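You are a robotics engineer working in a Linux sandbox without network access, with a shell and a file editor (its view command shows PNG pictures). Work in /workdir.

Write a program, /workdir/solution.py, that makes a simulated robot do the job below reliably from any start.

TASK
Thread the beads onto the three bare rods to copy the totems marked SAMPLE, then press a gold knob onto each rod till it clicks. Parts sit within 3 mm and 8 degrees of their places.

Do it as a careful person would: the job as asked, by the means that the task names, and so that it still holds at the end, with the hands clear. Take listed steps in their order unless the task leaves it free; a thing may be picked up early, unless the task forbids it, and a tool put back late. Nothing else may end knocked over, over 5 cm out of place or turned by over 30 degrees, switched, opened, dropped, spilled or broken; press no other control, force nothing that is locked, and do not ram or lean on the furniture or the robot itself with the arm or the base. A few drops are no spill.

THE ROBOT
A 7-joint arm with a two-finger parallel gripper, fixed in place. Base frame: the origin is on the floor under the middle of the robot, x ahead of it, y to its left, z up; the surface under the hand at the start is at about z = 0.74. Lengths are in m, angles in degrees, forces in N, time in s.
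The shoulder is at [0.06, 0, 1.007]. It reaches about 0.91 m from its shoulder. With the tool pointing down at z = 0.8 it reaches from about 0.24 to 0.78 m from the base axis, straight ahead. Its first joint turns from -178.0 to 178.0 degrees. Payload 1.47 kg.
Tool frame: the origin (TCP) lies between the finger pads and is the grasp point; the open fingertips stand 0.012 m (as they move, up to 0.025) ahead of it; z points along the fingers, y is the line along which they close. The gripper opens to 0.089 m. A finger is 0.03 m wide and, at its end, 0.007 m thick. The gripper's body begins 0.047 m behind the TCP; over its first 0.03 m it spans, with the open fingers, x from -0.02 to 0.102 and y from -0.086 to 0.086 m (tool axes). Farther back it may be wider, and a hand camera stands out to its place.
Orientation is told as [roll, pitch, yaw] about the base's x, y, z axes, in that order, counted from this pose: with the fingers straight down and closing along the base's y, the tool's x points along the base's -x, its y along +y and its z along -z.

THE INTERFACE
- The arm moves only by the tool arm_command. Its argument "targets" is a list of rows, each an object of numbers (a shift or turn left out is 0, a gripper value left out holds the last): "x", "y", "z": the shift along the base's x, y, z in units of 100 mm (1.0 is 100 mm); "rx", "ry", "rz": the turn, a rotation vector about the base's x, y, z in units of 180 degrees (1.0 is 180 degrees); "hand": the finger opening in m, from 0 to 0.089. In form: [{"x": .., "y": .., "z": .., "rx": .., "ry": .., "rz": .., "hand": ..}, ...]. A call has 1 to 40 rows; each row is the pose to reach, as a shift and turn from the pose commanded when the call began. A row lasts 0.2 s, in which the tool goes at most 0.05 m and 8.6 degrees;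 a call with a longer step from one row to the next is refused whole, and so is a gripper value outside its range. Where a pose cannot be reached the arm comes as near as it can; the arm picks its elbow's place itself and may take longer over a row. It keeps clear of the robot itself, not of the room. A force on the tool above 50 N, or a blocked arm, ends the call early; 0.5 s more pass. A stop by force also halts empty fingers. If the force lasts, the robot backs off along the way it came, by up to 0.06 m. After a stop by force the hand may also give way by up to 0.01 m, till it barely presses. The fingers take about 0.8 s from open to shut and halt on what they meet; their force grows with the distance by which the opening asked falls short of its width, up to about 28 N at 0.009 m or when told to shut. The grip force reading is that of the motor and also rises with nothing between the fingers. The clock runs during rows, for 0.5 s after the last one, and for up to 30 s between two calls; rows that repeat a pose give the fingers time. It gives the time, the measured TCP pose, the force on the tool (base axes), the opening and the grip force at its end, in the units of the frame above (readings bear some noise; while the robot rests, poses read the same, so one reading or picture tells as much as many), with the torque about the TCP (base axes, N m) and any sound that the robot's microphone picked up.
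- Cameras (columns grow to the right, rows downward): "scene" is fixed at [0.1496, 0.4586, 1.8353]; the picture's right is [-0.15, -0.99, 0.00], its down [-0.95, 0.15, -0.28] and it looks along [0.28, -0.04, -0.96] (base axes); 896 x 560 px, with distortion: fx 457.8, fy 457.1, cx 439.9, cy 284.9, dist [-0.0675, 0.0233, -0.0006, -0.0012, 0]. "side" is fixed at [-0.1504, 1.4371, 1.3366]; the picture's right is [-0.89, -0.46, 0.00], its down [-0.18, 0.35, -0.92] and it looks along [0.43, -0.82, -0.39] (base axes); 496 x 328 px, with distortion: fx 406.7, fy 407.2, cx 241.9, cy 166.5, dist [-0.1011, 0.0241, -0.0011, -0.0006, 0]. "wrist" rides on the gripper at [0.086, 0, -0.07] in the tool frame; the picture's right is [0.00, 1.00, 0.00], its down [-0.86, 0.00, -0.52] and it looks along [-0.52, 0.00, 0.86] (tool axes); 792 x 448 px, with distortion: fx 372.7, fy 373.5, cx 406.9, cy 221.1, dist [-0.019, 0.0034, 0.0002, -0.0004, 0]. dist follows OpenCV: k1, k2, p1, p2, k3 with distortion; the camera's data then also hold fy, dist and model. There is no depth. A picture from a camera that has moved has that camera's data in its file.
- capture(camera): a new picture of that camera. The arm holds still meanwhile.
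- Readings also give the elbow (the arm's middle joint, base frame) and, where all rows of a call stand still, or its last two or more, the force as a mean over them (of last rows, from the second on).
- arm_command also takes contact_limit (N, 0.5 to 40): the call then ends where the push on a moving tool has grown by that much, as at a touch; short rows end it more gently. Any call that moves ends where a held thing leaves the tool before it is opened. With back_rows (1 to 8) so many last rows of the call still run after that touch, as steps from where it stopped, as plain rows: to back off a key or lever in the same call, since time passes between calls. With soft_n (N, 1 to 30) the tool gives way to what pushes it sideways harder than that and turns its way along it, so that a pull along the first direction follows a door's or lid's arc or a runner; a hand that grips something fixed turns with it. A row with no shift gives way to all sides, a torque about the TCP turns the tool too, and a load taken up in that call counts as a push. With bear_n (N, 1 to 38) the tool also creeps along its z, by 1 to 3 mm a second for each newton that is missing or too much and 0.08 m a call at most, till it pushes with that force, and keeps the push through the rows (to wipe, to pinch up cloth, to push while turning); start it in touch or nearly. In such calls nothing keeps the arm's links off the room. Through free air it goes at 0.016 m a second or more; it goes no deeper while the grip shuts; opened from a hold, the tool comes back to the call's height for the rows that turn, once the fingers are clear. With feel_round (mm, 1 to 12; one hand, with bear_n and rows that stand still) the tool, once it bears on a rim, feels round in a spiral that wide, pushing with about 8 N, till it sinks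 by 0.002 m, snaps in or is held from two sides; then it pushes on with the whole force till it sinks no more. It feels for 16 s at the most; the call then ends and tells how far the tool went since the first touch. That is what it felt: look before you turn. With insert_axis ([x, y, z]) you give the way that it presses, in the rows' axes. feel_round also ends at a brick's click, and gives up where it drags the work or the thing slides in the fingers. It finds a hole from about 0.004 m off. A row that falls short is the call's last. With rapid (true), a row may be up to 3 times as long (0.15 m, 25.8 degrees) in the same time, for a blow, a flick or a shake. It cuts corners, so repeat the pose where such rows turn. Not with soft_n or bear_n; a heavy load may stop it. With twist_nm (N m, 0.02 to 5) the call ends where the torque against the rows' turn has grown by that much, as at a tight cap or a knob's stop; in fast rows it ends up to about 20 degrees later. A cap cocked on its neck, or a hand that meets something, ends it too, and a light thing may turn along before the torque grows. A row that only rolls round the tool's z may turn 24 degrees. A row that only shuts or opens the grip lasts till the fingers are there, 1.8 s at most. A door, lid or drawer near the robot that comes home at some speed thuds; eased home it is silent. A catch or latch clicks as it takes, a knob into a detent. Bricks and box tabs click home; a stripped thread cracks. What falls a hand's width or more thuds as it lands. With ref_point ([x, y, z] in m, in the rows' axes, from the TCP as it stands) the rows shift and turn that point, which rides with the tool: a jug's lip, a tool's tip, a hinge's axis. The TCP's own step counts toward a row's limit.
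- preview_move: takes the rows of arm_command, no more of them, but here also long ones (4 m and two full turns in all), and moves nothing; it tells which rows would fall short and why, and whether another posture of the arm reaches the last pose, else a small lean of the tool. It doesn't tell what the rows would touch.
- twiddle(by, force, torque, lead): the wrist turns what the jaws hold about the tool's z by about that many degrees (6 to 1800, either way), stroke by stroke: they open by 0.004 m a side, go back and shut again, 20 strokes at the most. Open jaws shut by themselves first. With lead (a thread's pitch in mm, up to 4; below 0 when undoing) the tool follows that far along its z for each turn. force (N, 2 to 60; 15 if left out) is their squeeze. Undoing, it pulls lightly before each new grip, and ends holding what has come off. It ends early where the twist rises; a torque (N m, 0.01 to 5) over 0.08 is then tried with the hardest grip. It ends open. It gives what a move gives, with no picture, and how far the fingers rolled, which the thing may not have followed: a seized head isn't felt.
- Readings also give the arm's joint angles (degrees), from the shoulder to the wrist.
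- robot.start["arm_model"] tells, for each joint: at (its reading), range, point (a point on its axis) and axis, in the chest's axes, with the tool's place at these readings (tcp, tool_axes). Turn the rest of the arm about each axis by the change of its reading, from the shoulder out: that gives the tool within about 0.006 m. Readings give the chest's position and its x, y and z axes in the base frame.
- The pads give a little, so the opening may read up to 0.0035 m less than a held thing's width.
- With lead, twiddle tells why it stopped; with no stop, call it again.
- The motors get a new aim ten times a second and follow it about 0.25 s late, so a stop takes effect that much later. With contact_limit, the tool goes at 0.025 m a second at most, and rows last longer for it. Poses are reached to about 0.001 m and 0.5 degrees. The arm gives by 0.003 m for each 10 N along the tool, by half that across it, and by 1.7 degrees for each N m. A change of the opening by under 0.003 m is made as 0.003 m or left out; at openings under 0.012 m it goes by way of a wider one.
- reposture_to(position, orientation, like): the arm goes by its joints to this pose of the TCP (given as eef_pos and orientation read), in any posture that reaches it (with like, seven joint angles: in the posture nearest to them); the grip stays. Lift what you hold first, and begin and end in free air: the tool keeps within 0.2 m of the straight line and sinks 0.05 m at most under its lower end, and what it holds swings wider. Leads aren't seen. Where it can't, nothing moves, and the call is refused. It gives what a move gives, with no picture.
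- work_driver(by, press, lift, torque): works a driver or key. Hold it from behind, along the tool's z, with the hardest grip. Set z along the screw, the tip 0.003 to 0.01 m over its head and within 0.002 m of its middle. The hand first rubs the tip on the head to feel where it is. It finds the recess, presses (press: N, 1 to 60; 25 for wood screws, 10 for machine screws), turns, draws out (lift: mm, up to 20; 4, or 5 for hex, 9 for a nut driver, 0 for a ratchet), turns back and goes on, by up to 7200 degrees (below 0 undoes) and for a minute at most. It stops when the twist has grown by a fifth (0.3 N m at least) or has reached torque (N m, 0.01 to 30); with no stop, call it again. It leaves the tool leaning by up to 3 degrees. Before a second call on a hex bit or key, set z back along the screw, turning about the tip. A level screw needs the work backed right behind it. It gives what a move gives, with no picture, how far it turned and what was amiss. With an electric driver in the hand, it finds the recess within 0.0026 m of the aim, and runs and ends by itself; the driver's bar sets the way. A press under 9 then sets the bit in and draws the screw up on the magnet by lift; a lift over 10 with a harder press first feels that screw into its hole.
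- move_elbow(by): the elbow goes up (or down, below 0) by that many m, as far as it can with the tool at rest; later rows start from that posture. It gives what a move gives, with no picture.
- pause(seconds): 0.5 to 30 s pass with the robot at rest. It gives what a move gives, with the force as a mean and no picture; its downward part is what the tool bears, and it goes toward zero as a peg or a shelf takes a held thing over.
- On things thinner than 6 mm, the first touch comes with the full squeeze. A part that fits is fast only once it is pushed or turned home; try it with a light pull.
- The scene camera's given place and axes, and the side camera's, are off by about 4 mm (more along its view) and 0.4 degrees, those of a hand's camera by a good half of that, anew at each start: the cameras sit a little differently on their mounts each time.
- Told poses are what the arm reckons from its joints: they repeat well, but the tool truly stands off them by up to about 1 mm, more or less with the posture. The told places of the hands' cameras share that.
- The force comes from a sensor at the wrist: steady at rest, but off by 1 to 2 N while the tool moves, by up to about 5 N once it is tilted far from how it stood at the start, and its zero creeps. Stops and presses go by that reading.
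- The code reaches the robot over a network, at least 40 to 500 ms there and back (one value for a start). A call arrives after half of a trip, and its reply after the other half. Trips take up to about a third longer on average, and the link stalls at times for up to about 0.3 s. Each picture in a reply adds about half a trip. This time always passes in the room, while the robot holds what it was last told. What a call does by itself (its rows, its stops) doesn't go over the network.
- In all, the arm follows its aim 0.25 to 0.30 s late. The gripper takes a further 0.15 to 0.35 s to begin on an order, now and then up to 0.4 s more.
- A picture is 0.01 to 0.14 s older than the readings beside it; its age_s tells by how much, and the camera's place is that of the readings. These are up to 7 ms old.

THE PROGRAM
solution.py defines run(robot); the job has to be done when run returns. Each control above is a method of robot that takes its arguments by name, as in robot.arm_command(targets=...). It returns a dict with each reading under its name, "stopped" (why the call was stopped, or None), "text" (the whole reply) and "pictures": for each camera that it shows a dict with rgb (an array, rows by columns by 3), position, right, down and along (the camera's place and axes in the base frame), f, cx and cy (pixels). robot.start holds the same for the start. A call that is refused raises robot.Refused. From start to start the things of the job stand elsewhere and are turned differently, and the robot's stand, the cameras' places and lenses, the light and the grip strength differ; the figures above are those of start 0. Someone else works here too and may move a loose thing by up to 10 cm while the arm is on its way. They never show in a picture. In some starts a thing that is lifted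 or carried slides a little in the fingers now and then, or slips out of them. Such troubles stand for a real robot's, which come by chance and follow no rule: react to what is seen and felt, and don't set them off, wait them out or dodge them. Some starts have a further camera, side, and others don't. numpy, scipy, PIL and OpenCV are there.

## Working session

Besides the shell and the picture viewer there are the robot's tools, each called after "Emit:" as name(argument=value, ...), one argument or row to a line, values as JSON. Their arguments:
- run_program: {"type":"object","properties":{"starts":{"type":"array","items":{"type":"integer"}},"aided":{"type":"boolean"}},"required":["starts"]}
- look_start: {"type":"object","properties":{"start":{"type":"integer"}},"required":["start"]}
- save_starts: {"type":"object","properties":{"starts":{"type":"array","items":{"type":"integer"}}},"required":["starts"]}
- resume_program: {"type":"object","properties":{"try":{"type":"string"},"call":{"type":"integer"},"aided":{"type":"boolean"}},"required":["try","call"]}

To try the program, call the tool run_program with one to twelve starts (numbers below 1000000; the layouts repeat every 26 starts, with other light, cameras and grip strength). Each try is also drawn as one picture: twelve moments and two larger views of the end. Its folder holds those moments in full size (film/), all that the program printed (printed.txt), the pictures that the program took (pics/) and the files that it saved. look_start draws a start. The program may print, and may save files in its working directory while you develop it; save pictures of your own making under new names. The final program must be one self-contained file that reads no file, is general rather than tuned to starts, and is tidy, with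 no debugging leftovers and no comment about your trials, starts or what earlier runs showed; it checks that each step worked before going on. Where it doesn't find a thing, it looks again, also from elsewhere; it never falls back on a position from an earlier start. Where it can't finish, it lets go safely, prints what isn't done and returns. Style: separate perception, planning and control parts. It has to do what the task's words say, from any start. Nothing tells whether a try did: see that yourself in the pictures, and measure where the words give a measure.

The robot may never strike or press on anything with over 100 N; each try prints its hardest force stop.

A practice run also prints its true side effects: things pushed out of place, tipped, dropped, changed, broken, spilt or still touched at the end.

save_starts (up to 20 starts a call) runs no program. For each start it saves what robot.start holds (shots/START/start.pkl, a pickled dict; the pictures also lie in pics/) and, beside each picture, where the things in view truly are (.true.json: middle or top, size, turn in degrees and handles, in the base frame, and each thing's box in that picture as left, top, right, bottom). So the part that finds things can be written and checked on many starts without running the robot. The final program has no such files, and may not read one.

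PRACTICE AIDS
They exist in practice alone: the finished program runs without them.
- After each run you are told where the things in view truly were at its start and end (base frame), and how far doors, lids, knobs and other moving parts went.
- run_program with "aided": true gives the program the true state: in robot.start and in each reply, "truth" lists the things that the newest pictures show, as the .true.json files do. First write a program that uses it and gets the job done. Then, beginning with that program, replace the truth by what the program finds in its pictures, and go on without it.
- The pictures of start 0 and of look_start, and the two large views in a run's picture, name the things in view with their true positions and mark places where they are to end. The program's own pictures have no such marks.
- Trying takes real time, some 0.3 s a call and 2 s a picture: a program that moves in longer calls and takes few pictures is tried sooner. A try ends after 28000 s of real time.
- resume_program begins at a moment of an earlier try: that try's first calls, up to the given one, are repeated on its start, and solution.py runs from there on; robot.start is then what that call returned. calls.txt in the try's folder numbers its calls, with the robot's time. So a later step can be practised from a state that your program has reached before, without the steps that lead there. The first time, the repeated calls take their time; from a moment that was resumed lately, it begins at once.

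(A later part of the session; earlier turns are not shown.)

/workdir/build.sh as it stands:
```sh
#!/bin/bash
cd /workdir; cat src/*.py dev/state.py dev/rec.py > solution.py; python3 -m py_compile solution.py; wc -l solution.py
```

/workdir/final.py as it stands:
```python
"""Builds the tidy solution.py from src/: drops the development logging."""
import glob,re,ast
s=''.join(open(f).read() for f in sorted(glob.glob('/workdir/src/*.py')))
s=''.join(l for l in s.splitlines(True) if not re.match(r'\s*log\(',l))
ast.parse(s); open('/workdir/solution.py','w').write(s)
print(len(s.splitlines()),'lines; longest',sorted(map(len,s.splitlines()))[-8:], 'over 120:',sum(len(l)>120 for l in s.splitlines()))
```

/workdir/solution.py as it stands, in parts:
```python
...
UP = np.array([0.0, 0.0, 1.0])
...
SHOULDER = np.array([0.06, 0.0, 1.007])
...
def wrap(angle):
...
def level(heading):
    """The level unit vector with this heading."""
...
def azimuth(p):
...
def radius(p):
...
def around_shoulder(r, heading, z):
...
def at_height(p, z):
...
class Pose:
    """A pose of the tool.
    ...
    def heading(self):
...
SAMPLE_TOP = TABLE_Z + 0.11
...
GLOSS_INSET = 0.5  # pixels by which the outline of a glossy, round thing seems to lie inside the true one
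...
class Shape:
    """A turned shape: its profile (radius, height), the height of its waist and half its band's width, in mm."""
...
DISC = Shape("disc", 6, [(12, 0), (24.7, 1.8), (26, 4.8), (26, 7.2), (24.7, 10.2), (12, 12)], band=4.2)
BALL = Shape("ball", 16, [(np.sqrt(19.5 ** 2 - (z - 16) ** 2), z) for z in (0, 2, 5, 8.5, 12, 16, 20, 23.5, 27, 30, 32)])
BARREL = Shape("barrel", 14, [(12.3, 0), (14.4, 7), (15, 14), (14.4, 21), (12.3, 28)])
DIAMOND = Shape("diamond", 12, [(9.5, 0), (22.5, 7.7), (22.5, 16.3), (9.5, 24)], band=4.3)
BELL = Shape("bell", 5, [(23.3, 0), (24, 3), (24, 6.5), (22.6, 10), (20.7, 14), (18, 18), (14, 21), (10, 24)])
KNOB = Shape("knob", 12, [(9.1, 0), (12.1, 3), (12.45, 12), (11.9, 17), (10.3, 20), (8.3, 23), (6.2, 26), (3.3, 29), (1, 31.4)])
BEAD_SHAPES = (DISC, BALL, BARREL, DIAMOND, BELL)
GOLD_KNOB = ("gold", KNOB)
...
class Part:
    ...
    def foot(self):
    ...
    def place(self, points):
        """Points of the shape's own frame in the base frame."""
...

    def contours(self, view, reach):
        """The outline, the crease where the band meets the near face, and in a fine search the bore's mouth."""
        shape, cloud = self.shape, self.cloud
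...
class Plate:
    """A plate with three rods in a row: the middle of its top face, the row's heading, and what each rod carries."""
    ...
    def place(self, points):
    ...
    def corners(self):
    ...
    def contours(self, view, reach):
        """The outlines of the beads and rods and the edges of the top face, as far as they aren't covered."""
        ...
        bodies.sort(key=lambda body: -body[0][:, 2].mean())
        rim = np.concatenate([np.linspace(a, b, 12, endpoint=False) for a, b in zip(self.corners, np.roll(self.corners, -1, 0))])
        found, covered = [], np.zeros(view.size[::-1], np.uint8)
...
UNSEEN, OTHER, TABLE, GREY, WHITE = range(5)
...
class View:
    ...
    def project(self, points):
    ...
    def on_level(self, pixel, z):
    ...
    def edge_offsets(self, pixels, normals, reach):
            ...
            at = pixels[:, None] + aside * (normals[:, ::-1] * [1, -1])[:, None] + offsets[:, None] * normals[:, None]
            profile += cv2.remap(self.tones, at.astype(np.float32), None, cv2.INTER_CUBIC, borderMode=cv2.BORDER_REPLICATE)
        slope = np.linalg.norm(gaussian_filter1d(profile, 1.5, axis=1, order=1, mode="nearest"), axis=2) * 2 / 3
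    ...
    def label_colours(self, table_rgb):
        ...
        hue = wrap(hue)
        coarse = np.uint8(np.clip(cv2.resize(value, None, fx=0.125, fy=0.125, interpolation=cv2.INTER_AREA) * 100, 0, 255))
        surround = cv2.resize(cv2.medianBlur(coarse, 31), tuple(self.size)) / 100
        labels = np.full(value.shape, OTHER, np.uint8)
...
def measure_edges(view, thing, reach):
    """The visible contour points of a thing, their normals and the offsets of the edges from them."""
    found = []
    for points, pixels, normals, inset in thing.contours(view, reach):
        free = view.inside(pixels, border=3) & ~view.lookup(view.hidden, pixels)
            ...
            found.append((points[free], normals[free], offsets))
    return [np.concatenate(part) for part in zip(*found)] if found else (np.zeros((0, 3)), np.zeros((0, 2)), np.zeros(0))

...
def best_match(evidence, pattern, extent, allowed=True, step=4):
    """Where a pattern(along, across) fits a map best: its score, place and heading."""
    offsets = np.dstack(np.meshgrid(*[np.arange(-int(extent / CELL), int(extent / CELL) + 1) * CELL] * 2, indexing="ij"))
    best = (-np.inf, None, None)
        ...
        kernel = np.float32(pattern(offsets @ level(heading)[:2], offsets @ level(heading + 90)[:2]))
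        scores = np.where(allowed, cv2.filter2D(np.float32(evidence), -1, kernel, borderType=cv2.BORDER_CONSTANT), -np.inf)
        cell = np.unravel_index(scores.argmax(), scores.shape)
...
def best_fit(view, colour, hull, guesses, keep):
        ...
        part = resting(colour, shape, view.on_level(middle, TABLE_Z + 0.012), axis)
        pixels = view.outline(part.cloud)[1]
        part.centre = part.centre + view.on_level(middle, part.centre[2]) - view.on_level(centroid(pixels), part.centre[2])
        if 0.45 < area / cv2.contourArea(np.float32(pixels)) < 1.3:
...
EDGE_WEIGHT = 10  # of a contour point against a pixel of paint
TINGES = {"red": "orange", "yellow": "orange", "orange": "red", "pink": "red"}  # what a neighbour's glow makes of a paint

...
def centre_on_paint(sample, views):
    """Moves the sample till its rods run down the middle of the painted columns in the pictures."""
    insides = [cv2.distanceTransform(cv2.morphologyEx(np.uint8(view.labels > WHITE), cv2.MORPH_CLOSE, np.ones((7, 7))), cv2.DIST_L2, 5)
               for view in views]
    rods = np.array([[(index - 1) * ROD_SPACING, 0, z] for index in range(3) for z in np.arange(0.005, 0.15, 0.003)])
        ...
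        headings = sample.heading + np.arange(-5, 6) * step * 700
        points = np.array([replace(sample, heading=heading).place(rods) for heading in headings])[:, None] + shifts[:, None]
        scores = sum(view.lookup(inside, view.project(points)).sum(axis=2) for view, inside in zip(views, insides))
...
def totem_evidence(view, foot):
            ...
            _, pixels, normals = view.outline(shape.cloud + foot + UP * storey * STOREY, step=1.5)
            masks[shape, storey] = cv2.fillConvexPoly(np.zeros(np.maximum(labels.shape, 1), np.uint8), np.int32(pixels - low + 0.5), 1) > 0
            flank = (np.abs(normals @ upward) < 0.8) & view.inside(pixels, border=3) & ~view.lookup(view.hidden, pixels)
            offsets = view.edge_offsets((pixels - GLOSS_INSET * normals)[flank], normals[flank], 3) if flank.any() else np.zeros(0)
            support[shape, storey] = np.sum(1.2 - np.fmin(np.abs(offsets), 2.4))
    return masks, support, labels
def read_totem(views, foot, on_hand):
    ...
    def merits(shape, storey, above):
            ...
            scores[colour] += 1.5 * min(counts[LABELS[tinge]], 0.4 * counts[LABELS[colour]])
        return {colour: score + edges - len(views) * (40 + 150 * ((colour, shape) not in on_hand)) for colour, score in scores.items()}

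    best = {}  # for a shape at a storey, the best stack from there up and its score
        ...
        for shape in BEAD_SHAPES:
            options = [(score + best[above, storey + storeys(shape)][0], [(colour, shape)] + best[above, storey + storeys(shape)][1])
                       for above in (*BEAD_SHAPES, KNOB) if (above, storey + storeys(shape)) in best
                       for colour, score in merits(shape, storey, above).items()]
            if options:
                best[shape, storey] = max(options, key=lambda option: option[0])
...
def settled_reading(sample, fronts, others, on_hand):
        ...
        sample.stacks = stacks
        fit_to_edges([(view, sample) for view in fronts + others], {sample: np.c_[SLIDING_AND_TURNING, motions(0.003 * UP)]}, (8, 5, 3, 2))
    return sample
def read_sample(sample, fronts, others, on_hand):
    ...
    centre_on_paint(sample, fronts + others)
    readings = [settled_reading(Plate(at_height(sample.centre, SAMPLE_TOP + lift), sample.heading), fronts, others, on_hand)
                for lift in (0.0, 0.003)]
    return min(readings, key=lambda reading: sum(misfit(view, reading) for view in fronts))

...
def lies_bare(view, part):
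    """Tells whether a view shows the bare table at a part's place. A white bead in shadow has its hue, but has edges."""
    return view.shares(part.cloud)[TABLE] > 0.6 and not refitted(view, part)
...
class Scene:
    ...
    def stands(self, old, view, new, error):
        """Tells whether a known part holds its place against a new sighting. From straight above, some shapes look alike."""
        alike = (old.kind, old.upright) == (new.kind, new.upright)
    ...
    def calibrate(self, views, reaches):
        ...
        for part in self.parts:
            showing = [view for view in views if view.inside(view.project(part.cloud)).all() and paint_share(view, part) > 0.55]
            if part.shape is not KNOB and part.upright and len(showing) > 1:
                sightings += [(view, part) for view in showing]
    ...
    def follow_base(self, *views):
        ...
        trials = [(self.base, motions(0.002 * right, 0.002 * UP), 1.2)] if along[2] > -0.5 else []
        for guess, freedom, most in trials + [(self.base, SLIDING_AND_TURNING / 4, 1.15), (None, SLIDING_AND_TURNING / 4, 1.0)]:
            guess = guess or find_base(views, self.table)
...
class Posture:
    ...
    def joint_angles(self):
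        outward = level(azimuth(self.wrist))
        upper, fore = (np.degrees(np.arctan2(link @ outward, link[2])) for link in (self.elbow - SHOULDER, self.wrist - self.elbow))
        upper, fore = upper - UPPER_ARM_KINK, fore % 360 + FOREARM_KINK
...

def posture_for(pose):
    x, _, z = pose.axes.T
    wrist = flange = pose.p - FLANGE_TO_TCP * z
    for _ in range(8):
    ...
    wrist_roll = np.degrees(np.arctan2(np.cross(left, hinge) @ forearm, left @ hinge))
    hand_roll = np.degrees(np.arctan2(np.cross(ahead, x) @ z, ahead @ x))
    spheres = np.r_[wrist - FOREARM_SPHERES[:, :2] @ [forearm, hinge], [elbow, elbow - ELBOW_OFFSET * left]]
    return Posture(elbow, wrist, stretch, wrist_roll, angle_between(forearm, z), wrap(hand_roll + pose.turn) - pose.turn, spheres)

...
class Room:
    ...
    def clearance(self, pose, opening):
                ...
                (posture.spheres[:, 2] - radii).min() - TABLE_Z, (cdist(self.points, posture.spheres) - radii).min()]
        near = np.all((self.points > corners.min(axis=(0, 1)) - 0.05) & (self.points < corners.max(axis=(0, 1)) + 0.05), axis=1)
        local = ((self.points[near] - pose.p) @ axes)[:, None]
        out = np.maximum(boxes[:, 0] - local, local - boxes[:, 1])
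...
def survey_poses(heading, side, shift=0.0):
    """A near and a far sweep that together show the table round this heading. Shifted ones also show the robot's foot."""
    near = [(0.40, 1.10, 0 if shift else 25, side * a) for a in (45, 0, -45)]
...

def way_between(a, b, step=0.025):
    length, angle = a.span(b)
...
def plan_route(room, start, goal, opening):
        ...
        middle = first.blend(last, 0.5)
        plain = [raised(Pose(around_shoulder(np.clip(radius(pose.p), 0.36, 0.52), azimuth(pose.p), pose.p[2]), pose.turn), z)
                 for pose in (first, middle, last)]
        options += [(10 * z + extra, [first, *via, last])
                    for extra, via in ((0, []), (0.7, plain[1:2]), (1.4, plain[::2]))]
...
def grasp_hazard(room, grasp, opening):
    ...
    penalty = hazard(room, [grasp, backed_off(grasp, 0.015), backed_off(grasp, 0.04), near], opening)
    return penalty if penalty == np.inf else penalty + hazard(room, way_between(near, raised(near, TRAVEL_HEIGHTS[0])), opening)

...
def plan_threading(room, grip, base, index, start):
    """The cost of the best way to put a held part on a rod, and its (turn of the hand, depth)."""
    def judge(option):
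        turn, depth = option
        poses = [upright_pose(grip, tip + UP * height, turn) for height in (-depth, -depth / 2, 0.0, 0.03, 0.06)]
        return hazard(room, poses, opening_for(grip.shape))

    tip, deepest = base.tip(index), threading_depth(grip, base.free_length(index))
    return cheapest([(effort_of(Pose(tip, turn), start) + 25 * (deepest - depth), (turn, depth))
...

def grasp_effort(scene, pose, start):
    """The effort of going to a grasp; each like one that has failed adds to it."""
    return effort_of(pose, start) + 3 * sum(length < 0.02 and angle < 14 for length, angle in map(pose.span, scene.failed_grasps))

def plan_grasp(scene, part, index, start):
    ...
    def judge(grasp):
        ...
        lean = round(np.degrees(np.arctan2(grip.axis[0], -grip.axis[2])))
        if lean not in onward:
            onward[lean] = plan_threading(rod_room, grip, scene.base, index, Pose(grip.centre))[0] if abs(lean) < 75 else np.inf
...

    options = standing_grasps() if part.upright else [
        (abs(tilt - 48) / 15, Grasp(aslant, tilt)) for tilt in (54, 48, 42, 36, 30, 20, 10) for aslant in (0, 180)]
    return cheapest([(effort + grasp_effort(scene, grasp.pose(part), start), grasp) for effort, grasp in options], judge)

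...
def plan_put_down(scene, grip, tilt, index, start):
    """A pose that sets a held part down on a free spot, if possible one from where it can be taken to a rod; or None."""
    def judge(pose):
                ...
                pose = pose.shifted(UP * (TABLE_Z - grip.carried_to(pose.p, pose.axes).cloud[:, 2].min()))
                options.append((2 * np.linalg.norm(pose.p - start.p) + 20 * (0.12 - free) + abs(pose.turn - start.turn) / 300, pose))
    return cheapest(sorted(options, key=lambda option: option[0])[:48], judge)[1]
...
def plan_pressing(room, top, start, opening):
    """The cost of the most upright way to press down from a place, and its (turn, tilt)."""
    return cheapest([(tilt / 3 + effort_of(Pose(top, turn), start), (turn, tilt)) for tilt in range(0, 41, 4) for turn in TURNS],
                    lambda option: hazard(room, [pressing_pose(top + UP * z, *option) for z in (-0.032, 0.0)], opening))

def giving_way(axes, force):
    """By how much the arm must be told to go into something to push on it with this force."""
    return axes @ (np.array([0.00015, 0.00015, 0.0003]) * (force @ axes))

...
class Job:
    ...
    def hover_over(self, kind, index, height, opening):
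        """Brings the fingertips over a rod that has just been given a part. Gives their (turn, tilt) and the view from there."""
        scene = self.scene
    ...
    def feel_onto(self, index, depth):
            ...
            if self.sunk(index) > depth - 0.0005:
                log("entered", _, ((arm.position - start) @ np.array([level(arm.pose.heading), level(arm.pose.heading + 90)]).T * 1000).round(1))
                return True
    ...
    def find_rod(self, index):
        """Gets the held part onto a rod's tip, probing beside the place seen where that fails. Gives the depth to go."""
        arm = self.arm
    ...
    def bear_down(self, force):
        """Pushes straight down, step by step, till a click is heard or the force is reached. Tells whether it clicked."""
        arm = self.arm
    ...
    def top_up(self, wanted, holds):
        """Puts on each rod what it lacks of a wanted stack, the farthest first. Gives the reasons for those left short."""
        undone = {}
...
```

```bash
cd /workdir; cp -r src tmp/src_029; cat > tmp/p.py <<'E'
import sys; sys.path.insert(0,'tmp')
from ed import *
S=sub
S('10','''BALL = Shape("ball", 16, [(np.sqrt(19.5 ** 2 - (z - 16) ** 2), z) for z in (0, 2, 5, 8.5, 12, 16, 20, 23.5, 27, 30, 32)])''','''BALL = Shape("ball", 16, [(np.sqrt(19.5 ** 2 - (z - 16) ** 2), z)
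                          for z in (0, 2, 5, 8.5, 12, 16, 20, 23.5, 27, 30, 32)])''')
S('10','''(10.3, 20), (8.3, 23), (6.2, 26), (3.3, 29), (1, 31.4)])''','''(10.3, 20), (8.3, 23), (6.2, 26),
                          (3.3, 29), (1, 31.4)])''')
S('10','''        rim = np.concatenate([np.linspace(a, b, 12, endpoint=False) for a, b in zip(self.corners, np.roll(self.corners, -1, 0))])''','''        sides = zip(self.corners, np.roll(self.corners, -1, 0))
        rim = np.concatenate([np.linspace(a, b, 12, endpoint=False) for a, b in sides])''')
S('10','''    def contours(self, view, reach):
        """The outlines of the beads and rods''','''    def contours(self, view, _reach):
        """The outlines of the beads and rods''')
S('20','''            profile += cv2.remap(self.tones, at.astype(np.float32), None, cv2.INTER_CUBIC, borderMode=cv2.BORDER_REPLICATE)''','''            profile += cv2.remap(self.tones, np.float32(at), None, cv2.INTER_CUBIC, borderMode=cv2.BORDER_REPLICATE)''')
S('20','''        coarse = np.uint8(np.clip(cv2.resize(value, None, fx=0.125, fy=0.125, interpolation=cv2.INTER_AREA) * 100, 0, 255))
        surround = cv2.resize(cv2.medianBlur(coarse, 31), tuple(self.size)) / 100''','''        coarse = cv2.resize(value, None, fx=0.125, fy=0.125, interpolation=cv2.INTER_AREA)
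        surround = cv2.resize(cv2.medianBlur(np.uint8(np.clip(coarse * 100, 0, 255)), 31), tuple(self.size)) / 100''')
S('20','''    found = []
    for points, pixels, normals, inset in thing.contours(view, reach):''','''    found = [(np.zeros((0, 3)), np.zeros((0, 2)), np.zeros(0))]
    for points, pixels, normals, inset in thing.contours(view, reach):''')
S('20',''' if found else (np.zeros((0, 3)), np.zeros((0, 2)), np.zeros(0))''','')
S('22','''    offsets = np.dstack(np.meshgrid(*[np.arange(-int(extent / CELL), int(extent / CELL) + 1) * CELL] * 2, indexing="ij"))''','''    ticks = np.arange(-int(extent / CELL), int(extent / CELL) + 1) * CELL
    offsets = np.dstack(np.meshgrid(ticks, ticks, indexing="ij"))''')
S('22','''        scores = np.where(allowed, cv2.filter2D(np.float32(evidence), -1, kernel, borderType=cv2.BORDER_CONSTANT), -np.inf)''','''        scores = cv2.filter2D(np.float32(evidence), -1, kernel, borderType=cv2.BORDER_CONSTANT)
        scores = np.where(allowed, scores, -np.inf)''')
S('22','''        pixels = view.outline(part.cloud)[1]
        part.centre = part.centre + view.on_level(middle, part.centre[2]) - view.on_level(centroid(pixels), part.centre[2])''','''        pixels, z = view.outline(part.cloud)[1], part.centre[2]
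        part.centre = part.centre + view.on_level(middle, z) - view.on_level(centroid(pixels), z)''')
S('24','''TINGES = {"red": "orange", "yellow": "orange", "orange": "red", "pink": "red"}  # what a neighbour's glow makes of a paint''','''TINGES = {"red": "orange", "yellow": "orange", "orange": "red", "pink": "red"}  # a paint in its neighbour's glow''')
S('24','''    insides = [cv2.distanceTransform(cv2.morphologyEx(np.uint8(view.labels > WHITE), cv2.MORPH_CLOSE, np.ones((7, 7))), cv2.DIST_L2, 5)
               for view in views]''','''    paints = [cv2.morphologyEx(np.uint8(view.labels > WHITE), cv2.MORPH_CLOSE, np.ones((7, 7))) for view in views]
    insides = [cv2.distanceTransform(paint, cv2.DIST_L2, 5) for paint in paints]''')
S('24','''        points = np.array([replace(sample, heading=heading).place(rods) for heading in headings])[:, None] + shifts[:, None]''','''        rows = np.array([replace(sample, heading=heading).place(rods) for heading in headings])
        points = rows[:, None] + shifts[:, None]''')
between('24','''            masks[shape, storey] = cv2.fillConvexPoly''','''            support[shape, storey]''','''            blank = np.zeros(np.maximum(labels.shape, 1), np.uint8)
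            masks[shape, storey] = cv2.fillConvexPoly(blank, np.int32(pixels - low + 0.5), 1) > 0
            flank = (np.abs(normals @ upward) < 0.8) & view.inside(pixels, border=3) & ~view.lookup(view.hidden, pixels)
            edges = (pixels - GLOSS_INSET * normals)[flank]
            offsets = view.edge_offsets(edges, normals[flank], 3) if flank.any() else np.zeros(0)
''')
S('24','''        return {colour: score + edges - len(views) * (40 + 150 * ((colour, shape) not in on_hand)) for colour, score in scores.items()}''','''        return {colour: score + edges - len(views) * (40 + 150 * ((colour, shape) not in on_hand))
                for colour, score in scores.items()}''')
between('24','''            options = [(score + best[above''','''            if options:''','''            top = storey + storeys(shape)
            options = [(score + best[above, top][0], [(colour, shape)] + best[above, top][1])
                       for above in (*BEAD_SHAPES, KNOB) if (above, top) in best
                       for colour, score in merits(shape, storey, above).items()]
''')
S('24','''        fit_to_edges([(view, sample) for view in fronts + others], {sample: np.c_[SLIDING_AND_TURNING, motions(0.003 * UP)]}, (8, 5, 3, 2))''','''        freedom = np.c_[SLIDING_AND_TURNING, motions(0.003 * UP)]
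        fit_to_edges([(view, sample) for view in fronts + others], {sample: freedom}, (8, 5, 3, 2))''')
between('24','''    readings = [settled_reading(''','''    return min(readings''','''    guesses = [Plate(at_height(sample.centre, SAMPLE_TOP + lift), sample.heading) for lift in (0.0, 0.003)]
    readings = [settled_reading(guess, fronts, others, on_hand) for guess in guesses]
''')
S('26','''"""Tells whether a view shows the bare table at a part's place. A white bead in shadow has its hue, but has edges."""''','''"""Tells whether a view shows bare table at a part's place. A shaded white bead has its hue, but has edges."""''')
S('26','''"""Tells whether a known part holds its place against a new sighting. From straight above, some shapes look alike."""''','''"""Tells whether a known part holds its place against a new sighting. From above, some shapes look alike."""''')
S('26','''            showing = [view for view in views if view.inside(view.project(part.cloud)).all() and paint_share(view, part) > 0.55]''','''            showing = [view for view in views
                       if view.inside(view.project(part.cloud)).all() and paint_share(view, part) > 0.55]''')
S('26','''        for guess, freedom, most in trials + [(self.base, SLIDING_AND_TURNING / 4, 1.15), (None, SLIDING_AND_TURNING / 4, 1.0)]:''','''        trials += [(self.base, SLIDING_AND_TURNING / 4, 1.15), (None, SLIDING_AND_TURNING / 4, 1.0)]
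        for guess, freedom, most in trials:''')
between('30','''        outward = level(azimuth(self.wrist))
        upper, fore''','''

def posture_for''','''        swing, links = azimuth(self.wrist), (self.elbow - SHOULDER, self.wrist - self.elbow)
        upper, fore = (np.degrees(np.arctan2(link @ level(swing), link[2])) for link in links)
        upper, fore = upper - UPPER_ARM_KINK, fore % 360 + FOREARM_KINK
        return np.array([swing, upper, 0, fore - upper, self.wrist_roll, self.wrist_bend, self.hand_roll]).tolist()
''')
S('30','''    hand_roll = np.degrees(np.arctan2(np.cross(ahead, x) @ z, ahead @ x))
''','''    hand_roll = wrap(np.degrees(np.arctan2(np.cross(ahead, x) @ z, ahead @ x)) + pose.turn) - pose.turn
''')
S('30','''wrap(hand_roll + pose.turn) - pose.turn, spheres)''','''hand_roll, spheres)''')
S('30','''        near = np.all((self.points > corners.min(axis=(0, 1)) - 0.05) & (self.points < corners.max(axis=(0, 1)) + 0.05), axis=1)
''','''        low, high = corners.min(axis=(0, 1)) - 0.05, corners.max(axis=(0, 1)) + 0.05
        near = np.all((self.points > low) & (self.points < high), axis=1)
''')
S('30','''"""A near and a far sweep that together show the table round this heading. Shifted ones also show the robot's foot."""''','''"""A near and a far sweep that show the table round this heading; shifted ones look closer to the robot, too."""''')
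between('32','''        plain = [raised(Pose(''','''        options += ''','''        plain = [raised(drawn_in(pose), z) for pose in (first, middle, last)]
''')
S('32','''def way_between(''','''def drawn_in(pose):
    """The pose with the fingers straight down, at an easy reach."""
    return Pose(around_shoulder(np.clip(radius(pose.p), 0.36, 0.52), azimuth(pose.p), pose.p[2]), pose.turn)


def way_between(''')
S('32','''    return penalty if penalty == np.inf else penalty + hazard(room, way_between(near, raised(near, TRAVEL_HEIGHTS[0])), opening)''','''    if penalty < np.inf:
        penalty += hazard(room, way_between(near, raised(near, TRAVEL_HEIGHTS[0])), opening)
    return penalty''')
S('32','''def grasp_effort(scene, pose, start):
    """The effort of going to a grasp; each like one that has failed adds to it."""
    return effort_of(pose, start) + 3 * sum(length < 0.02 and angle < 14 for length, angle in map(pose.span, scene.failed_grasps))''','''def with_efforts(scene, part, options, start):
    """Adds to (effort, grasp) pairs the effort of going there, and more for each like grasp that has failed."""
    for effort, grasp in options:
        pose = grasp.pose(part)
        failures = sum(length < 0.02 and angle < 14 for length, angle in map(pose.span, scene.failed_grasps))
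        yield effort + effort_of(pose, start) + 3 * failures, grasp''')
between('32','''        if lean not in onward:''','''
    options = standing_grasps() if part.upright else [
        (abs(tilt - 48)''','''        if abs(lean) >= 75:
            return np.inf
        if lean not in onward:
            onward[lean] = plan_threading(rod_room, grip, scene.base, index, Pose(grip.centre))[0]
        if onward[lean] == np.inf:
            return np.inf
        return onward[lean] + grasp_hazard(table_room, grasp.pose(part), opening_for(part.shape))
''')
S('32','''cheapest([(effort + grasp_effort(scene, grasp.pose(part), start), grasp) for effort, grasp in options],''','''cheapest(with_efforts(scene, part, options, start),''',0)
S('32','''"""A pose that sets a held part down on a free spot, if possible one from where it can be taken to a rod; or None."""''','''"""A pose that sets a held part down on a free spot, best one from where it can be taken to a rod; or None."""''')
S('32','''                options.append((2 * np.linalg.norm(pose.p - start.p) + 20 * (0.12 - free) + abs(pose.turn - start.turn) / 300, pose))''','''                effort = 2 * np.linalg.norm(pose.p - start.p) + abs(pose.turn - start.turn) / 300
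                options.append((effort + 20 * (0.12 - free), pose))''')
between('32','''    return cheapest([(tilt / 3 + effort_of''','''

def giving_way''','''    def judge(option):
        return hazard(room, [pressing_pose(top + UP * z, *option) for z in (-0.032, 0.0)], opening)

    return cheapest([(tilt / 3 + effort_of(Pose(top, turn), start), (turn, tilt))
                     for tilt in range(0, 41, 4) for turn in TURNS], judge)
''')
S('50','''"""Brings the fingertips over a rod that has just been given a part. Gives their (turn, tilt) and the view from there."""''','''"""Brings the fingertips over a rod that was just given a part. Gives their (turn, tilt) and the view."""''')
S('50','''"""Gets the held part onto a rod's tip, probing beside the place seen where that fails. Gives the depth to go."""''','''"""Gets the held part onto a rod's tip, probing round it where that fails. Gives the depth to go."""''')
S('50','''"""Pushes straight down, step by step, till a click is heard or the force is reached. Tells whether it clicked."""''','''"""Pushes straight down, step by step, up to a click or a force. Tells whether it clicked."""''')
S('50','''"""Puts on each rod what it lacks of a wanted stack, the farthest first. Gives the reasons for those left short."""''','''"""Puts on each rod what it lacks of its wanted stack, the farthest first. Tells why any are left short."""''')
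S('50','''log("entered", _, (''','''log("entered", 0, (''')
E
python3 tmp/p.py && python3 final.py && python3 tmp/lint.py; grep -n '.\{121,\}' solution.py; grep -n "grasp_effort" solution.py; sed -n '/^def plan_grasp/,/^def choose/p' solution.py
```

```text
1992 lines; longest [118, 119, 119, 119, 120, 120, 120, 120] over 120: 0
contours unused {'_reach'}
def plan_grasp(scene, part, index, start):
    """The cost of the best grasp for taking a part to a rod, and that grasp."""
    table_room, rod_room = room_of(scene, but=part), room_of(scene, but=part, rod=index)
    onward = {}

    def judge(grasp):
        grip = grasp.grip(part)
        lean = round(np.degrees(np.arctan2(grip.axis[0], -grip.axis[2])))
        if abs(lean) >= 75:
            return np.inf
        if lean not in onward:
            onward[lean] = plan_threading(rod_room, grip, scene.base, index, Pose(grip.centre))[0]
        if onward[lean] == np.inf:
            return np.inf
        return onward[lean] + grasp_hazard(table_room, grasp.pose(part), opening_for(part.shape))

    options = standing_grasps() if part.upright else [
        (abs(tilt - 48) / 15, Grasp(aslant, tilt)) for tilt in (54, 48, 42, 36, 30, 20, 10) for aslant in (0, 180)]
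    return cheapest(with_efforts(scene, part, options, start), judge)


def plan_lifting(scene, part, start):
    """The cost of the best grasp for just shifting a part, and that grasp."""
    room = room_of(scene, but=part)
    options = standing_grasps() if part.upright else [
        (abs(tilt) / 20 + abs(aslant) / 8, Grasp(end + aslant, tilt))
        for tilt in (0, 10, -10, 20, -18, 28, -28, 35, 42, 50) for end in (0, 180) for aslant in range(-60, 61, 15)]
    return cheapest(with_efforts(scene, part, options, start),
                    lambda grasp: grasp_hazard(room, grasp.pose(part), opening_for(part.shape)))


def choose(scene, parts, plan):
```

```bash
cd /workdir; ./build.sh; du -sh runs; df -h . | tail -1
```

```text
2059 solution.py
7.3G	runs
/dev/vda        252G  8.8G   73G  11% /
```

Emit:
run_program(
  starts=[163,164,165,166,167,168,169,170],
  aided=false,
)

```text
start 163: the program ran to its end; ended at 734 s after 542 calls; force stops 0; side effects: none; picture: runs/030_start163/film.png
truly, at the start (base frame, m): totem base middle [0.539, 0.088, 0.829], turned -89.0 degrees; green bell bead middle [0.679, -0.005, 0.752], turned -65.0 degrees; white ball bead middle [0.462, -0.081, 0.756], turned 78.0 degrees; pink disc bead middle [0.53, -0.264, 0.746], turned -101.0 degrees; yellow barrel bead middle [0.377, -0.164, 0.754], turned 138.0 degrees; blue diamond bead middle [0.491, -0.156, 0.752], turned -138.0 degrees; blue bell bead middle [0.647, 0.135, 0.752], turned -152.0 degrees; yellow disc bead middle [0.754, -0.18, 0.746], turned -72.0 degrees; red ball bead middle [0.603, 0.444, 0.756], turned -143.0 degrees; white disc bead middle [0.561, 0.316, 0.746], turned -154.0 degrees; green barrel bead middle [0.458,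 0.234, 0.754], turned 159.0 degrees; pink diamond bead middle [0.77, 0.044, 0.752], turned 49.0 degrees; blue disc bead middle [0.794, -0.065, 0.746], turned -25.0 degrees; orange bell bead middle [0.427, 0.112, 0.752], turned -59.0 degrees; blue barrel bead middle [0.49, 0.296, 0.754], turned 167.0 degrees; white diamond bead middle [0.379, -0.073, 0.752], turned -105.0 degrees
truly, at the end (base frame, m): totem base middle [0.539, 0.088, 0.829], turned -89.0 degrees; green bell bead middle [0.538, 0.173, 0.772], turned -28.0 degrees; white ball bead middle [0.538, 0.174, 0.8], turned 123.0 degrees; pink disc bead middle [0.538, 0.173, 0.822], turned -38.0 degrees; yellow barrel bead middle [0.538, 0.173, 0.842], turned -173.0 degrees; blue diamond bead middle [0.538, 0.173, 0.868], turned -85.0 degrees; blue bell bead middle [0.539, 0.087, 0.772], turned -161.0 degrees; yellow disc bead middle [0.54, 0.088, 0.79], turned -44.0 degrees; red ball bead middle [0.54, 0.088, 0.812], turned 169.0 degrees; white disc bead middle [0.539, 0.088, 0.834], turned -178.0 degrees; green barrel bead middle [0.539, 0.088, 0.854], turned 169.0 degrees; pink diamond bead middle [0.539, 0.088, 0.88], turned 56.0 degrees; blue disc bead middle [0.539, 0.088, 0.898], turned -9.0 degrees; orange bell bead middle [0.54, 0.003, 0.772], turned -82.0 degrees; blue barrel bead middle [0.54, 0.003, 0.798], turned 87.0 degrees; white diamond bead middle [0.54, 0.003, 0.824], turned -138.0 degrees
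All three totems are built and their knobs have clicked.

start 164: the program ran to its end; ended at 791 s after 532 calls; force stops 0; side effects: none; picture: runs/030_start164/film.png
truly, at the start (base frame, m): totem base middle [0.737, 0.215, 0.829], turned -136.0 degrees; green bell bead middle [0.318, 0.656, 0.752], turned -6.0 degrees; white ball bead middle [0.75, 0.059, 0.756], turned -64.0 degrees; pink disc bead middle [0.645, 0.055, 0.746], turned -40.0 degrees; yellow barrel bead middle [0.37, 0.096, 0.754], turned 112.0 degrees; blue diamond bead middle [0.519, 0.109, 0.752], turned 150.0 degrees; blue bell bead middle [0.422, 0.33, 0.752], turned 129.0 degrees; yellow disc bead middle [0.442, 0.054, 0.746], turned 21.0 degrees; red ball bead middle [0.173, 0.669, 0.756], turned -149.0 degrees; white disc bead middle [0.116, 0.472, 0.746], turned 118.0 degrees; green barrel bead middle [0.17, 0.308, 0.754], turned -126.0 degrees; pink diamond bead middle [0.569, 0.377, 0.752], turned -84.0 degrees; blue disc bead middle [0.431, 0.173, 0.746], turned -78.0 degrees; orange bell bead middle [0.337, 0.35, 0.752], turned -140.0 degrees; blue barrel bead middle [0.387, 0.575, 0.754], turned -176.0 degrees; white diamond bead middle [0.452, 0.478, 0.752], turned -47.0 degrees
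truly, at the end (base frame, m): totem base middle [0.737, 0.215, 0.829], turned -136.0 degrees; green bell bead middle [0.675, 0.156, 0.772], turned -67.0 degrees; white ball bead middle [0.675, 0.157, 0.8], turned -70.0 degrees; pink disc bead middle [0.676, 0.156, 0.822], turned -59.0 degrees; yellow barrel bead middle [0.676, 0.156, 0.842], turned 96.0 degrees; blue diamond bead middle [0.676, 0.156, 0.868], turned 151.0 degrees; blue bell bead middle [0.737, 0.215, 0.772], turned 148.0 degrees; yellow disc bead middle [0.737, 0.215, 0.79], turned 97.0 degrees; red ball bead middle [0.737, 0.215, 0.812], turned 145.0 degrees; white disc bead middle [0.737, 0.215, 0.834], turned 113.0 degrees; green barrel bead middle [0.737, 0.215, 0.854], turned -107.0 degrees; pink diamond bead middle [0.737, 0.215, 0.88], turned -105.0 degrees; blue disc bead middle [0.737, 0.215, 0.898], turned -25.0 degrees; orange bell bead middle [0.798, 0.274, 0.772], turned 125.0 degrees; blue barrel bead middle [0.798, 0.274, 0.798], turned 170.0 degrees; white diamond bead middle [0.799, 0.273, 0.824], turned -41.0 degrees
All three totems are built and their knobs have clicked.

start 165: the program ran to its end; ended at 882 s after 560 calls; force stops 0; side effects: none; picture: runs/030_start165/film.png
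truly, at the start (base frame, m): totem base middle [0.398, 0.411, 0.829], turned 133.0 degrees; green bell bead middle [0.619, 0.499, 0.752], turned -3.0 degrees; white ball bead middle [0.613, 0.172, 0.756], turned -128.0 degrees; pink disc bead middle [0.713, 0.121, 0.746], turned 163.0 degrees; yellow barrel bead middle [0.41, 0.25, 0.754], turned -158.0 degrees; blue diamond bead middle [0.732, 0.472, 0.752], turned 38.0 degrees; blue bell bead middle [0.188, 0.52, 0.752], turned -115.0 degrees; yellow disc bead middle [0.524, 0.442, 0.746], turned 84.0 degrees; red ball bead middle [0.256, 0.704, 0.756], turned -88.0 degrees; white disc bead middle [0.13, 0.619, 0.746], turned 43.0 degrees; green barrel bead middle [0.28, 0.633, 0.754], turned -81.0 degrees; pink diamond bead middle [0.772, 0.379, 0.752], turned -6.0 degrees; blue disc bead middle [0.577, 0.295, 0.746], turned -171.0 degrees; orange bell bead middle [0.338, 0.16, 0.752], turned 38.0 degrees; blue barrel bead middle [0.183, 0.326, 0.754], turned -52.0 degrees; white diamond bead middle [0.27, 0.232, 0.752], turned 84.0 degrees
truly, at the end (base frame, m): totem base middle [0.398, 0.412, 0.829], turned 133.0 degrees; green bell bead middle [0.34, 0.473, 0.772], turned -20.0 degrees; white ball bead middle [0.34, 0.473, 0.8], turned -74.0 degrees; pink disc bead middle [0.34, 0.473, 0.822], turned -133.0 degrees; yellow barrel bead middle [0.34, 0.473, 0.842], turned -138.0 degrees; blue diamond bead middle [0.34, 0.474, 0.868], turned 33.0 degrees; blue bell bead middle [0.398, 0.412, 0.772], turned -139.0 degrees; yellow disc bead middle [0.398, 0.412, 0.79], turned 89.0 degrees; red ball bead middle [0.398, 0.411, 0.812], turned -114.0 degrees; white disc bead middle [0.398, 0.412, 0.834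], turned 11.0 degrees; green barrel bead middle [0.398, 0.412, 0.854], turned -99.0 degrees; pink diamond bead middle [0.399, 0.412, 0.88], turned -12.0 degrees; blue disc bead middle [0.399, 0.412, 0.898], turned -147.0 degrees; orange bell bead middle [0.457, 0.35, 0.772], turned 8.0 degrees; blue barrel bead middle [0.456, 0.35, 0.798], turned -130.0 degrees; white diamond bead middle [0.456, 0.35, 0.824], turned -69.0 degrees
All three totems are built and their knobs have clicked.

start 166: the program ran to its end; ended at 953 s after 572 calls; force stops 0; side effects: none; picture: runs/030_start166/film.png
truly, at the start (base frame, m): totem base middle [0.27, 0.457, 0.829], turned -39.0 degrees; green bell bead middle [0.247, 0.648, 0.752], turned 134.0 degrees; white ball bead middle [0.436, 0.377, 0.756], turned -56.0 degrees; pink disc bead middle [0.601, 0.524, 0.746], turned -13.0 degrees; yellow barrel bead middle [0.401, 0.095, 0.754], turned 27.0 degrees; blue diamond bead middle [0.168, 0.336, 0.752], turned 96.0 degrees; blue bell bead middle [-0.024, 0.607, 0.752], turned -85.0 degrees; yellow disc bead middle [0.596, 0.204, 0.746], turned -71.0 degrees; red ball bead middle [0.081, 0.567, 0.756], turned 161.0 degrees; white disc bead middle [0.394, 0.548, 0.746], turned 7.0 degrees; green barrel bead middle [0.339, 0.292, 0.754], turned 146.0 degrees; pink diamond bead middle [0.464, 0.48, 0.752], turned -15.0 degrees; blue disc bead middle [0.527, 0.309, 0.746], turned -40.0 degrees; orange bell bead middle [0.367, 0.165, 0.752], turned 3.0 degrees; blue barrel bead middle [0.114, 0.743, 0.754], turned 154.0 degrees; white diamond bead middle [0.412, 0.261, 0.752], turned 109.0 degrees
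truly, at the end (base frame, m): totem base middle [0.27, 0.458, 0.829], turned -39.0 degrees; green bell bead middle [0.204, 0.512, 0.772], turned 146.0 degrees; white ball bead middle [0.204, 0.512, 0.8], turned -13.0 degrees; pink disc bead middle [0.204, 0.511, 0.822], turned -45.0 degrees; yellow barrel bead middle [0.205, 0.511, 0.842], turned 87.0 degrees; blue diamond bead middle [0.205, 0.512, 0.868], turned 98.0 degrees; blue bell bead middle [0.27, 0.458, 0.772], turned -119.0 degrees; yellow disc bead middle [0.27, 0.458, 0.79], turned -28.0 degrees; red ball bead middle [0.27, 0.457, 0.812], turned 153.0 degrees; white disc bead middle [0.27, 0.457, 0.834], turned 31.0 degrees; green barrel bead middle [0.27, 0.457, 0.854], turned 167.0 degrees; pink diamond bead middle [0.27, 0.457, 0.88], turned 7.0 degrees; blue disc bead middle [0.27, 0.458, 0.898], turned -8.0 degrees; orange bell bead middle [0.336, 0.404, 0.772], turned -31.0 degrees; blue barrel bead middle [0.335, 0.404, 0.798], turned 154.0 degrees; white diamond bead middle [0.335, 0.404, 0.824], turned 71.0 degrees
All three totems are built and their knobs have clicked.

start 167: the program ran to its end; ended at 790 s after 573 calls; force stops 0; side effects: none; picture: runs/030_start167/film.png
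truly, at the start (base frame, m): totem base middle [0.508, 0.167, 0.829], turned -99.0 degrees; green bell bead middle [0.753, 0.26, 0.752], turned 20.0 degrees; white ball bead middle [0.436, -0.105, 0.756], turned 141.0 degrees; pink disc bead middle [0.491, -0.239, 0.746], turned -75.0 degrees; yellow barrel bead middle [0.547, -0.056, 0.754], turned -160.0 degrees; blue diamond bead middle [0.777, 0.096, 0.752], turned 15.0 degrees; blue bell bead middle [0.554, 0.384, 0.752], turned -45.0 degrees; yellow disc bead middle [0.61, 0.094, 0.746], turned 88.0 degrees; red ball bead middle [0.501, 0.473, 0.756], turned -176.0 degrees; white disc bead middle [0.715, 0.342, 0.746], turned 67.0 degrees; green barrel bead middle [0.68, 0.141, 0.754], turned 36.0 degrees; pink diamond bead middle [0.723, -0.036, 0.752], turned -21.0 degrees; blue disc bead middle [0.589, -0.132, 0.746], turned -113.0 degrees; orange bell bead middle [0.391, 0.076, 0.752], turned -80.0 degrees; blue barrel bead middle [0.575, 0.478, 0.754], turned 101.0 degrees; white diamond bead middle [0.615, 0.23, 0.752], turned -46.0 degrees
truly, at the end (base frame, m): totem base middle [0.508, 0.168, 0.829], turned -99.0 degrees; green bell bead middle [0.521, 0.252, 0.772], turned -1.0 degrees; white ball bead middle [0.522, 0.251, 0.8], turned 175.0 degrees; pink disc bead middle [0.522, 0.252, 0.822], turned -17.0 degrees; yellow barrel bead middle [0.521, 0.252, 0.842], turned -123.0 degrees; blue diamond bead middle [0.522, 0.252, 0.868], turned 37.0 degrees; blue bell bead middle [0.509, 0.168, 0.772], turned -58.0 degrees; yellow disc bead middle [0.509, 0.168, 0.79], turned 97.0 degrees; red ball bead middle [0.509, 0.168, 0.812], turned 159.0 degrees; white disc bead middle [0.509, 0.167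, 0.834], turned 59.0 degrees; green barrel bead middle [0.509, 0.167, 0.854], turned 44.0 degrees; pink diamond bead middle [0.508, 0.167, 0.88], turned 4.0 degrees; blue disc bead middle [0.509, 0.168, 0.898], turned -79.0 degrees; orange bell bead middle [0.495, 0.083, 0.772], turned -86.0 degrees; blue barrel bead middle [0.495, 0.083, 0.798], turned 79.0 degrees; white diamond bead middle [0.495, 0.083, 0.824], turned -132.0 degrees
All three totems are built and their knobs have clicked.

start 168: the program ran to its end; ended at 795 s after 556 calls; force stops 0; side effects: none; picture: runs/030_start168/film.png
truly, at the start (base frame, m): totem base middle [0.298, 0.351, 0.829], turned -133.0 degrees; green bell bead middle [0.381, 0.6, 0.752], turned 174.0 degrees; white ball bead middle [0.573, 0.455, 0.756], turned -31.0 degrees; pink disc bead middle [0.462, 0.185, 0.746], turned 55.0 degrees; yellow barrel bead middle [0.586, 0.223, 0.754], turned -165.0 degrees; blue diamond bead middle [0.418, 0.522, 0.752], turned 61.0 degrees; blue bell bead middle [0.179, 0.458, 0.752], turned 152.0 degrees; yellow disc bead middle [0.4, 0.102, 0.746], turned 7.0 degrees; red ball bead middle [0.314, 0.676, 0.756], turned -43.0 degrees; white disc bead middle [0.208, 0.665, 0.746], turned -147.0 degrees; green barrel bead middle [0.355, 0.222, 0.754], turned -169.0 degrees; pink diamond bead middle [0.486, 0.426, 0.752], turned 87.0 degrees; blue disc bead middle [0.69, 0.29, 0.746], turned -47.0 degrees; orange bell bead middle [0.529, 0.294, 0.752], turned -20.0 degrees; blue barrel bead middle [0.091, 0.558, 0.754], turned 156.0 degrees; white diamond bead middle [0.294, 0.188, 0.752], turned -33.0 degrees
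truly, at the end (base frame, m): totem base middle [0.298, 0.351, 0.829], turned -133.0 degrees; green bell bead middle [0.239, 0.289, 0.772], turned -174.0 degrees; white ball bead middle [0.24, 0.29, 0.8], turned -4.0 degrees; pink disc bead middle [0.239, 0.29, 0.822], turned 106.0 degrees; yellow barrel bead middle [0.239, 0.289, 0.842], turned -137.0 degrees; blue diamond bead middle [0.24, 0.29, 0.868], turned 84.0 degrees; blue bell bead middle [0.298, 0.352, 0.772], turned 138.0 degrees; yellow disc bead middle [0.298, 0.352, 0.79], turned 44.0 degrees; red ball bead middle [0.298, 0.352, 0.812], turned -67.0 degrees; white disc bead middle [0.298, 0.352, 0.834], turned -169.0 degrees; green barrel bead middle [0.298, 0.351, 0.854], turned -153.0 degrees; pink diamond bead middle [0.298, 0.352, 0.88], turned 97.0 degrees; blue disc bead middle [0.298, 0.351, 0.898], turned -16.0 degrees; orange bell bead middle [0.356, 0.413, 0.772], turned -4.0 degrees; blue barrel bead middle [0.356, 0.414, 0.798], turned 125.0 degrees; white diamond bead middle [0.356, 0.414, 0.824], turned -25.0 degrees
All three totems are built and their knobs have clicked.

start 169: the program ran to its end; ended at 841 s after 571 calls; force stops 0; side effects: none; picture: runs/030_start169/film.png
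truly, at the start (base frame, m): totem base middle [0.464, 0.124, 0.829], turned 176.0 degrees; green bell bead middle [0.433, 0.273, 0.752], turned -156.0 degrees; white ball bead middle [0.787, -0.064, 0.756], turned 17.0 degrees; pink disc bead middle [0.395, -0.158, 0.746], turned 158.0 degrees; yellow barrel bead middle [0.515, -0.239, 0.754], turned 72.0 degrees; blue diamond bead middle [0.31, -0.121, 0.752], turned 129.0 degrees; blue bell bead middle [0.601, 0.429, 0.752], turned -174.0 degrees; yellow disc bead middle [0.761, -0.177, 0.746], turned 78.0 degrees; red ball bead middle [0.355, 0.396, 0.756], turned 122.0 degrees; white disc bead middle [0.725, 0.062, 0.746], turned 180.0 degrees; green barrel bead middle [0.311, 0.294, 0.754], turned 47.0 degrees; pink diamond bead middle [0.548, -0.045, 0.752], turned -1.0 degrees; blue disc bead middle [0.653, -0.266, 0.746], turned 8.0 degrees; orange bell bead middle [0.449, -0.26, 0.752], turned -74.0 degrees; blue barrel bead middle [0.495, 0.349, 0.754], turned -121.0 degrees; white diamond bead middle [0.355, 0.017, 0.752], turned -79.0 degrees
truly, at the end (base frame, m): totem base middle [0.464, 0.124, 0.829], turned 176.0 degrees; green bell bead middle [0.379, 0.129, 0.772], turned -164.0 degrees; white ball bead middle [0.379, 0.129, 0.8], turned 50.0 degrees; pink disc bead middle [0.379, 0.129, 0.822], turned -154.0 degrees; yellow barrel bead middle [0.379, 0.129, 0.842], turned 124.0 degrees; blue diamond bead middle [0.379, 0.13, 0.868], turned 177.0 degrees; blue bell bead middle [0.464, 0.124, 0.772], turned 161.0 degrees; yellow disc bead middle [0.463, 0.123, 0.79], turned 108.0 degrees; red ball bead middle [0.464, 0.124, 0.812], turned 79.0 degrees; white disc bead middle [0.464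, 0.123, 0.834], turned -138.0 degrees; green barrel bead middle [0.464, 0.124, 0.854], turned 14.0 degrees; pink diamond bead middle [0.464, 0.124, 0.88], turned 22.0 degrees; blue disc bead middle [0.464, 0.124, 0.898], turned 50.0 degrees; orange bell bead middle [0.549, 0.118, 0.772], turned -46.0 degrees; blue barrel bead middle [0.548, 0.117, 0.798], turned -148.0 degrees; white diamond bead middle [0.549, 0.117, 0.824], turned -68.0 degrees
All three totems are built and their knobs have clicked.

start 170: the program ran to its end; ended at 930 s after 543 calls; force stops 0; side effects: none; picture: runs/030_start170/film.png
truly, at the start (base frame, m): totem base middle [0.556, -0.026, 0.829], turned 5.0 degrees; green bell bead middle [0.389, 0.285, 0.752], turned 176.0 degrees; white ball bead middle [0.491, -0.195, 0.756], turned 3.0 degrees; pink disc bead middle [0.664, -0.125, 0.746], turned -20.0 degrees; yellow barrel bead middle [0.391, 0.05, 0.754], turned -61.0 degrees; blue diamond bead middle [0.305, -0.038, 0.752], turned 17.0 degrees; blue bell bead middle [0.285, 0.238, 0.752], turned 122.0 degrees; yellow disc bead middle [0.375, -0.106, 0.746], turned 178.0 degrees; red ball bead middle [0.575, 0.097, 0.756], turned -18.0 degrees; white disc bead middle [0.292, 0.126, 0.746], turned -99.0 degrees; green barrel bead middle [0.421, 0.159, 0.754], turned -108.0 degrees; pink diamond bead middle [0.561, -0.14, 0.752], turned 0.0 degrees; blue disc bead middle [0.755, -0.196, 0.746], turned -70.0 degrees; orange bell bead middle [0.411, -0.316, 0.752], turned -6.0 degrees; blue barrel bead middle [0.575, 0.265, 0.754], turned -36.0 degrees; white diamond bead middle [0.595, -0.344, 0.752], turned 152.0 degrees
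truly, at the end (base frame, m): totem base middle [0.556, -0.026, 0.829], turned 5.0 degrees; green bell bead middle [0.641, -0.019, 0.772], turned 133.0 degrees; white ball bead middle [0.641, -0.019, 0.8], turned 29.0 degrees; pink disc bead middle [0.641, -0.019, 0.822], turned -13.0 degrees; yellow barrel bead middle [0.641, -0.019, 0.842], turned -72.0 degrees; blue diamond bead middle [0.641, -0.019, 0.868], turned 25.0 degrees; blue bell bead middle [0.556, -0.026, 0.772], turned 82.0 degrees; yellow disc bead middle [0.556, -0.025, 0.79], turned -172.0 degrees; red ball bead middle [0.556, -0.026, 0.812], turned -38.0 degrees; white disc bead middle [0.556, -0.026, 0.834], turned -128.0 degrees; green barrel bead middle [0.556, -0.026, 0.854], turned -128.0 degrees; pink diamond bead middle [0.556, -0.026, 0.88], turned 11.0 degrees; blue disc bead middle [0.556, -0.026, 0.898], turned -58.0 degrees; orange bell bead middle [0.472, -0.033, 0.772], turned -6.0 degrees; blue barrel bead middle [0.471, -0.033, 0.798], turned -89.0 degrees; white diamond bead middle [0.471, -0.033, 0.824], turned 136.0 degrees
All three totems are built and their knobs have clicked.
```

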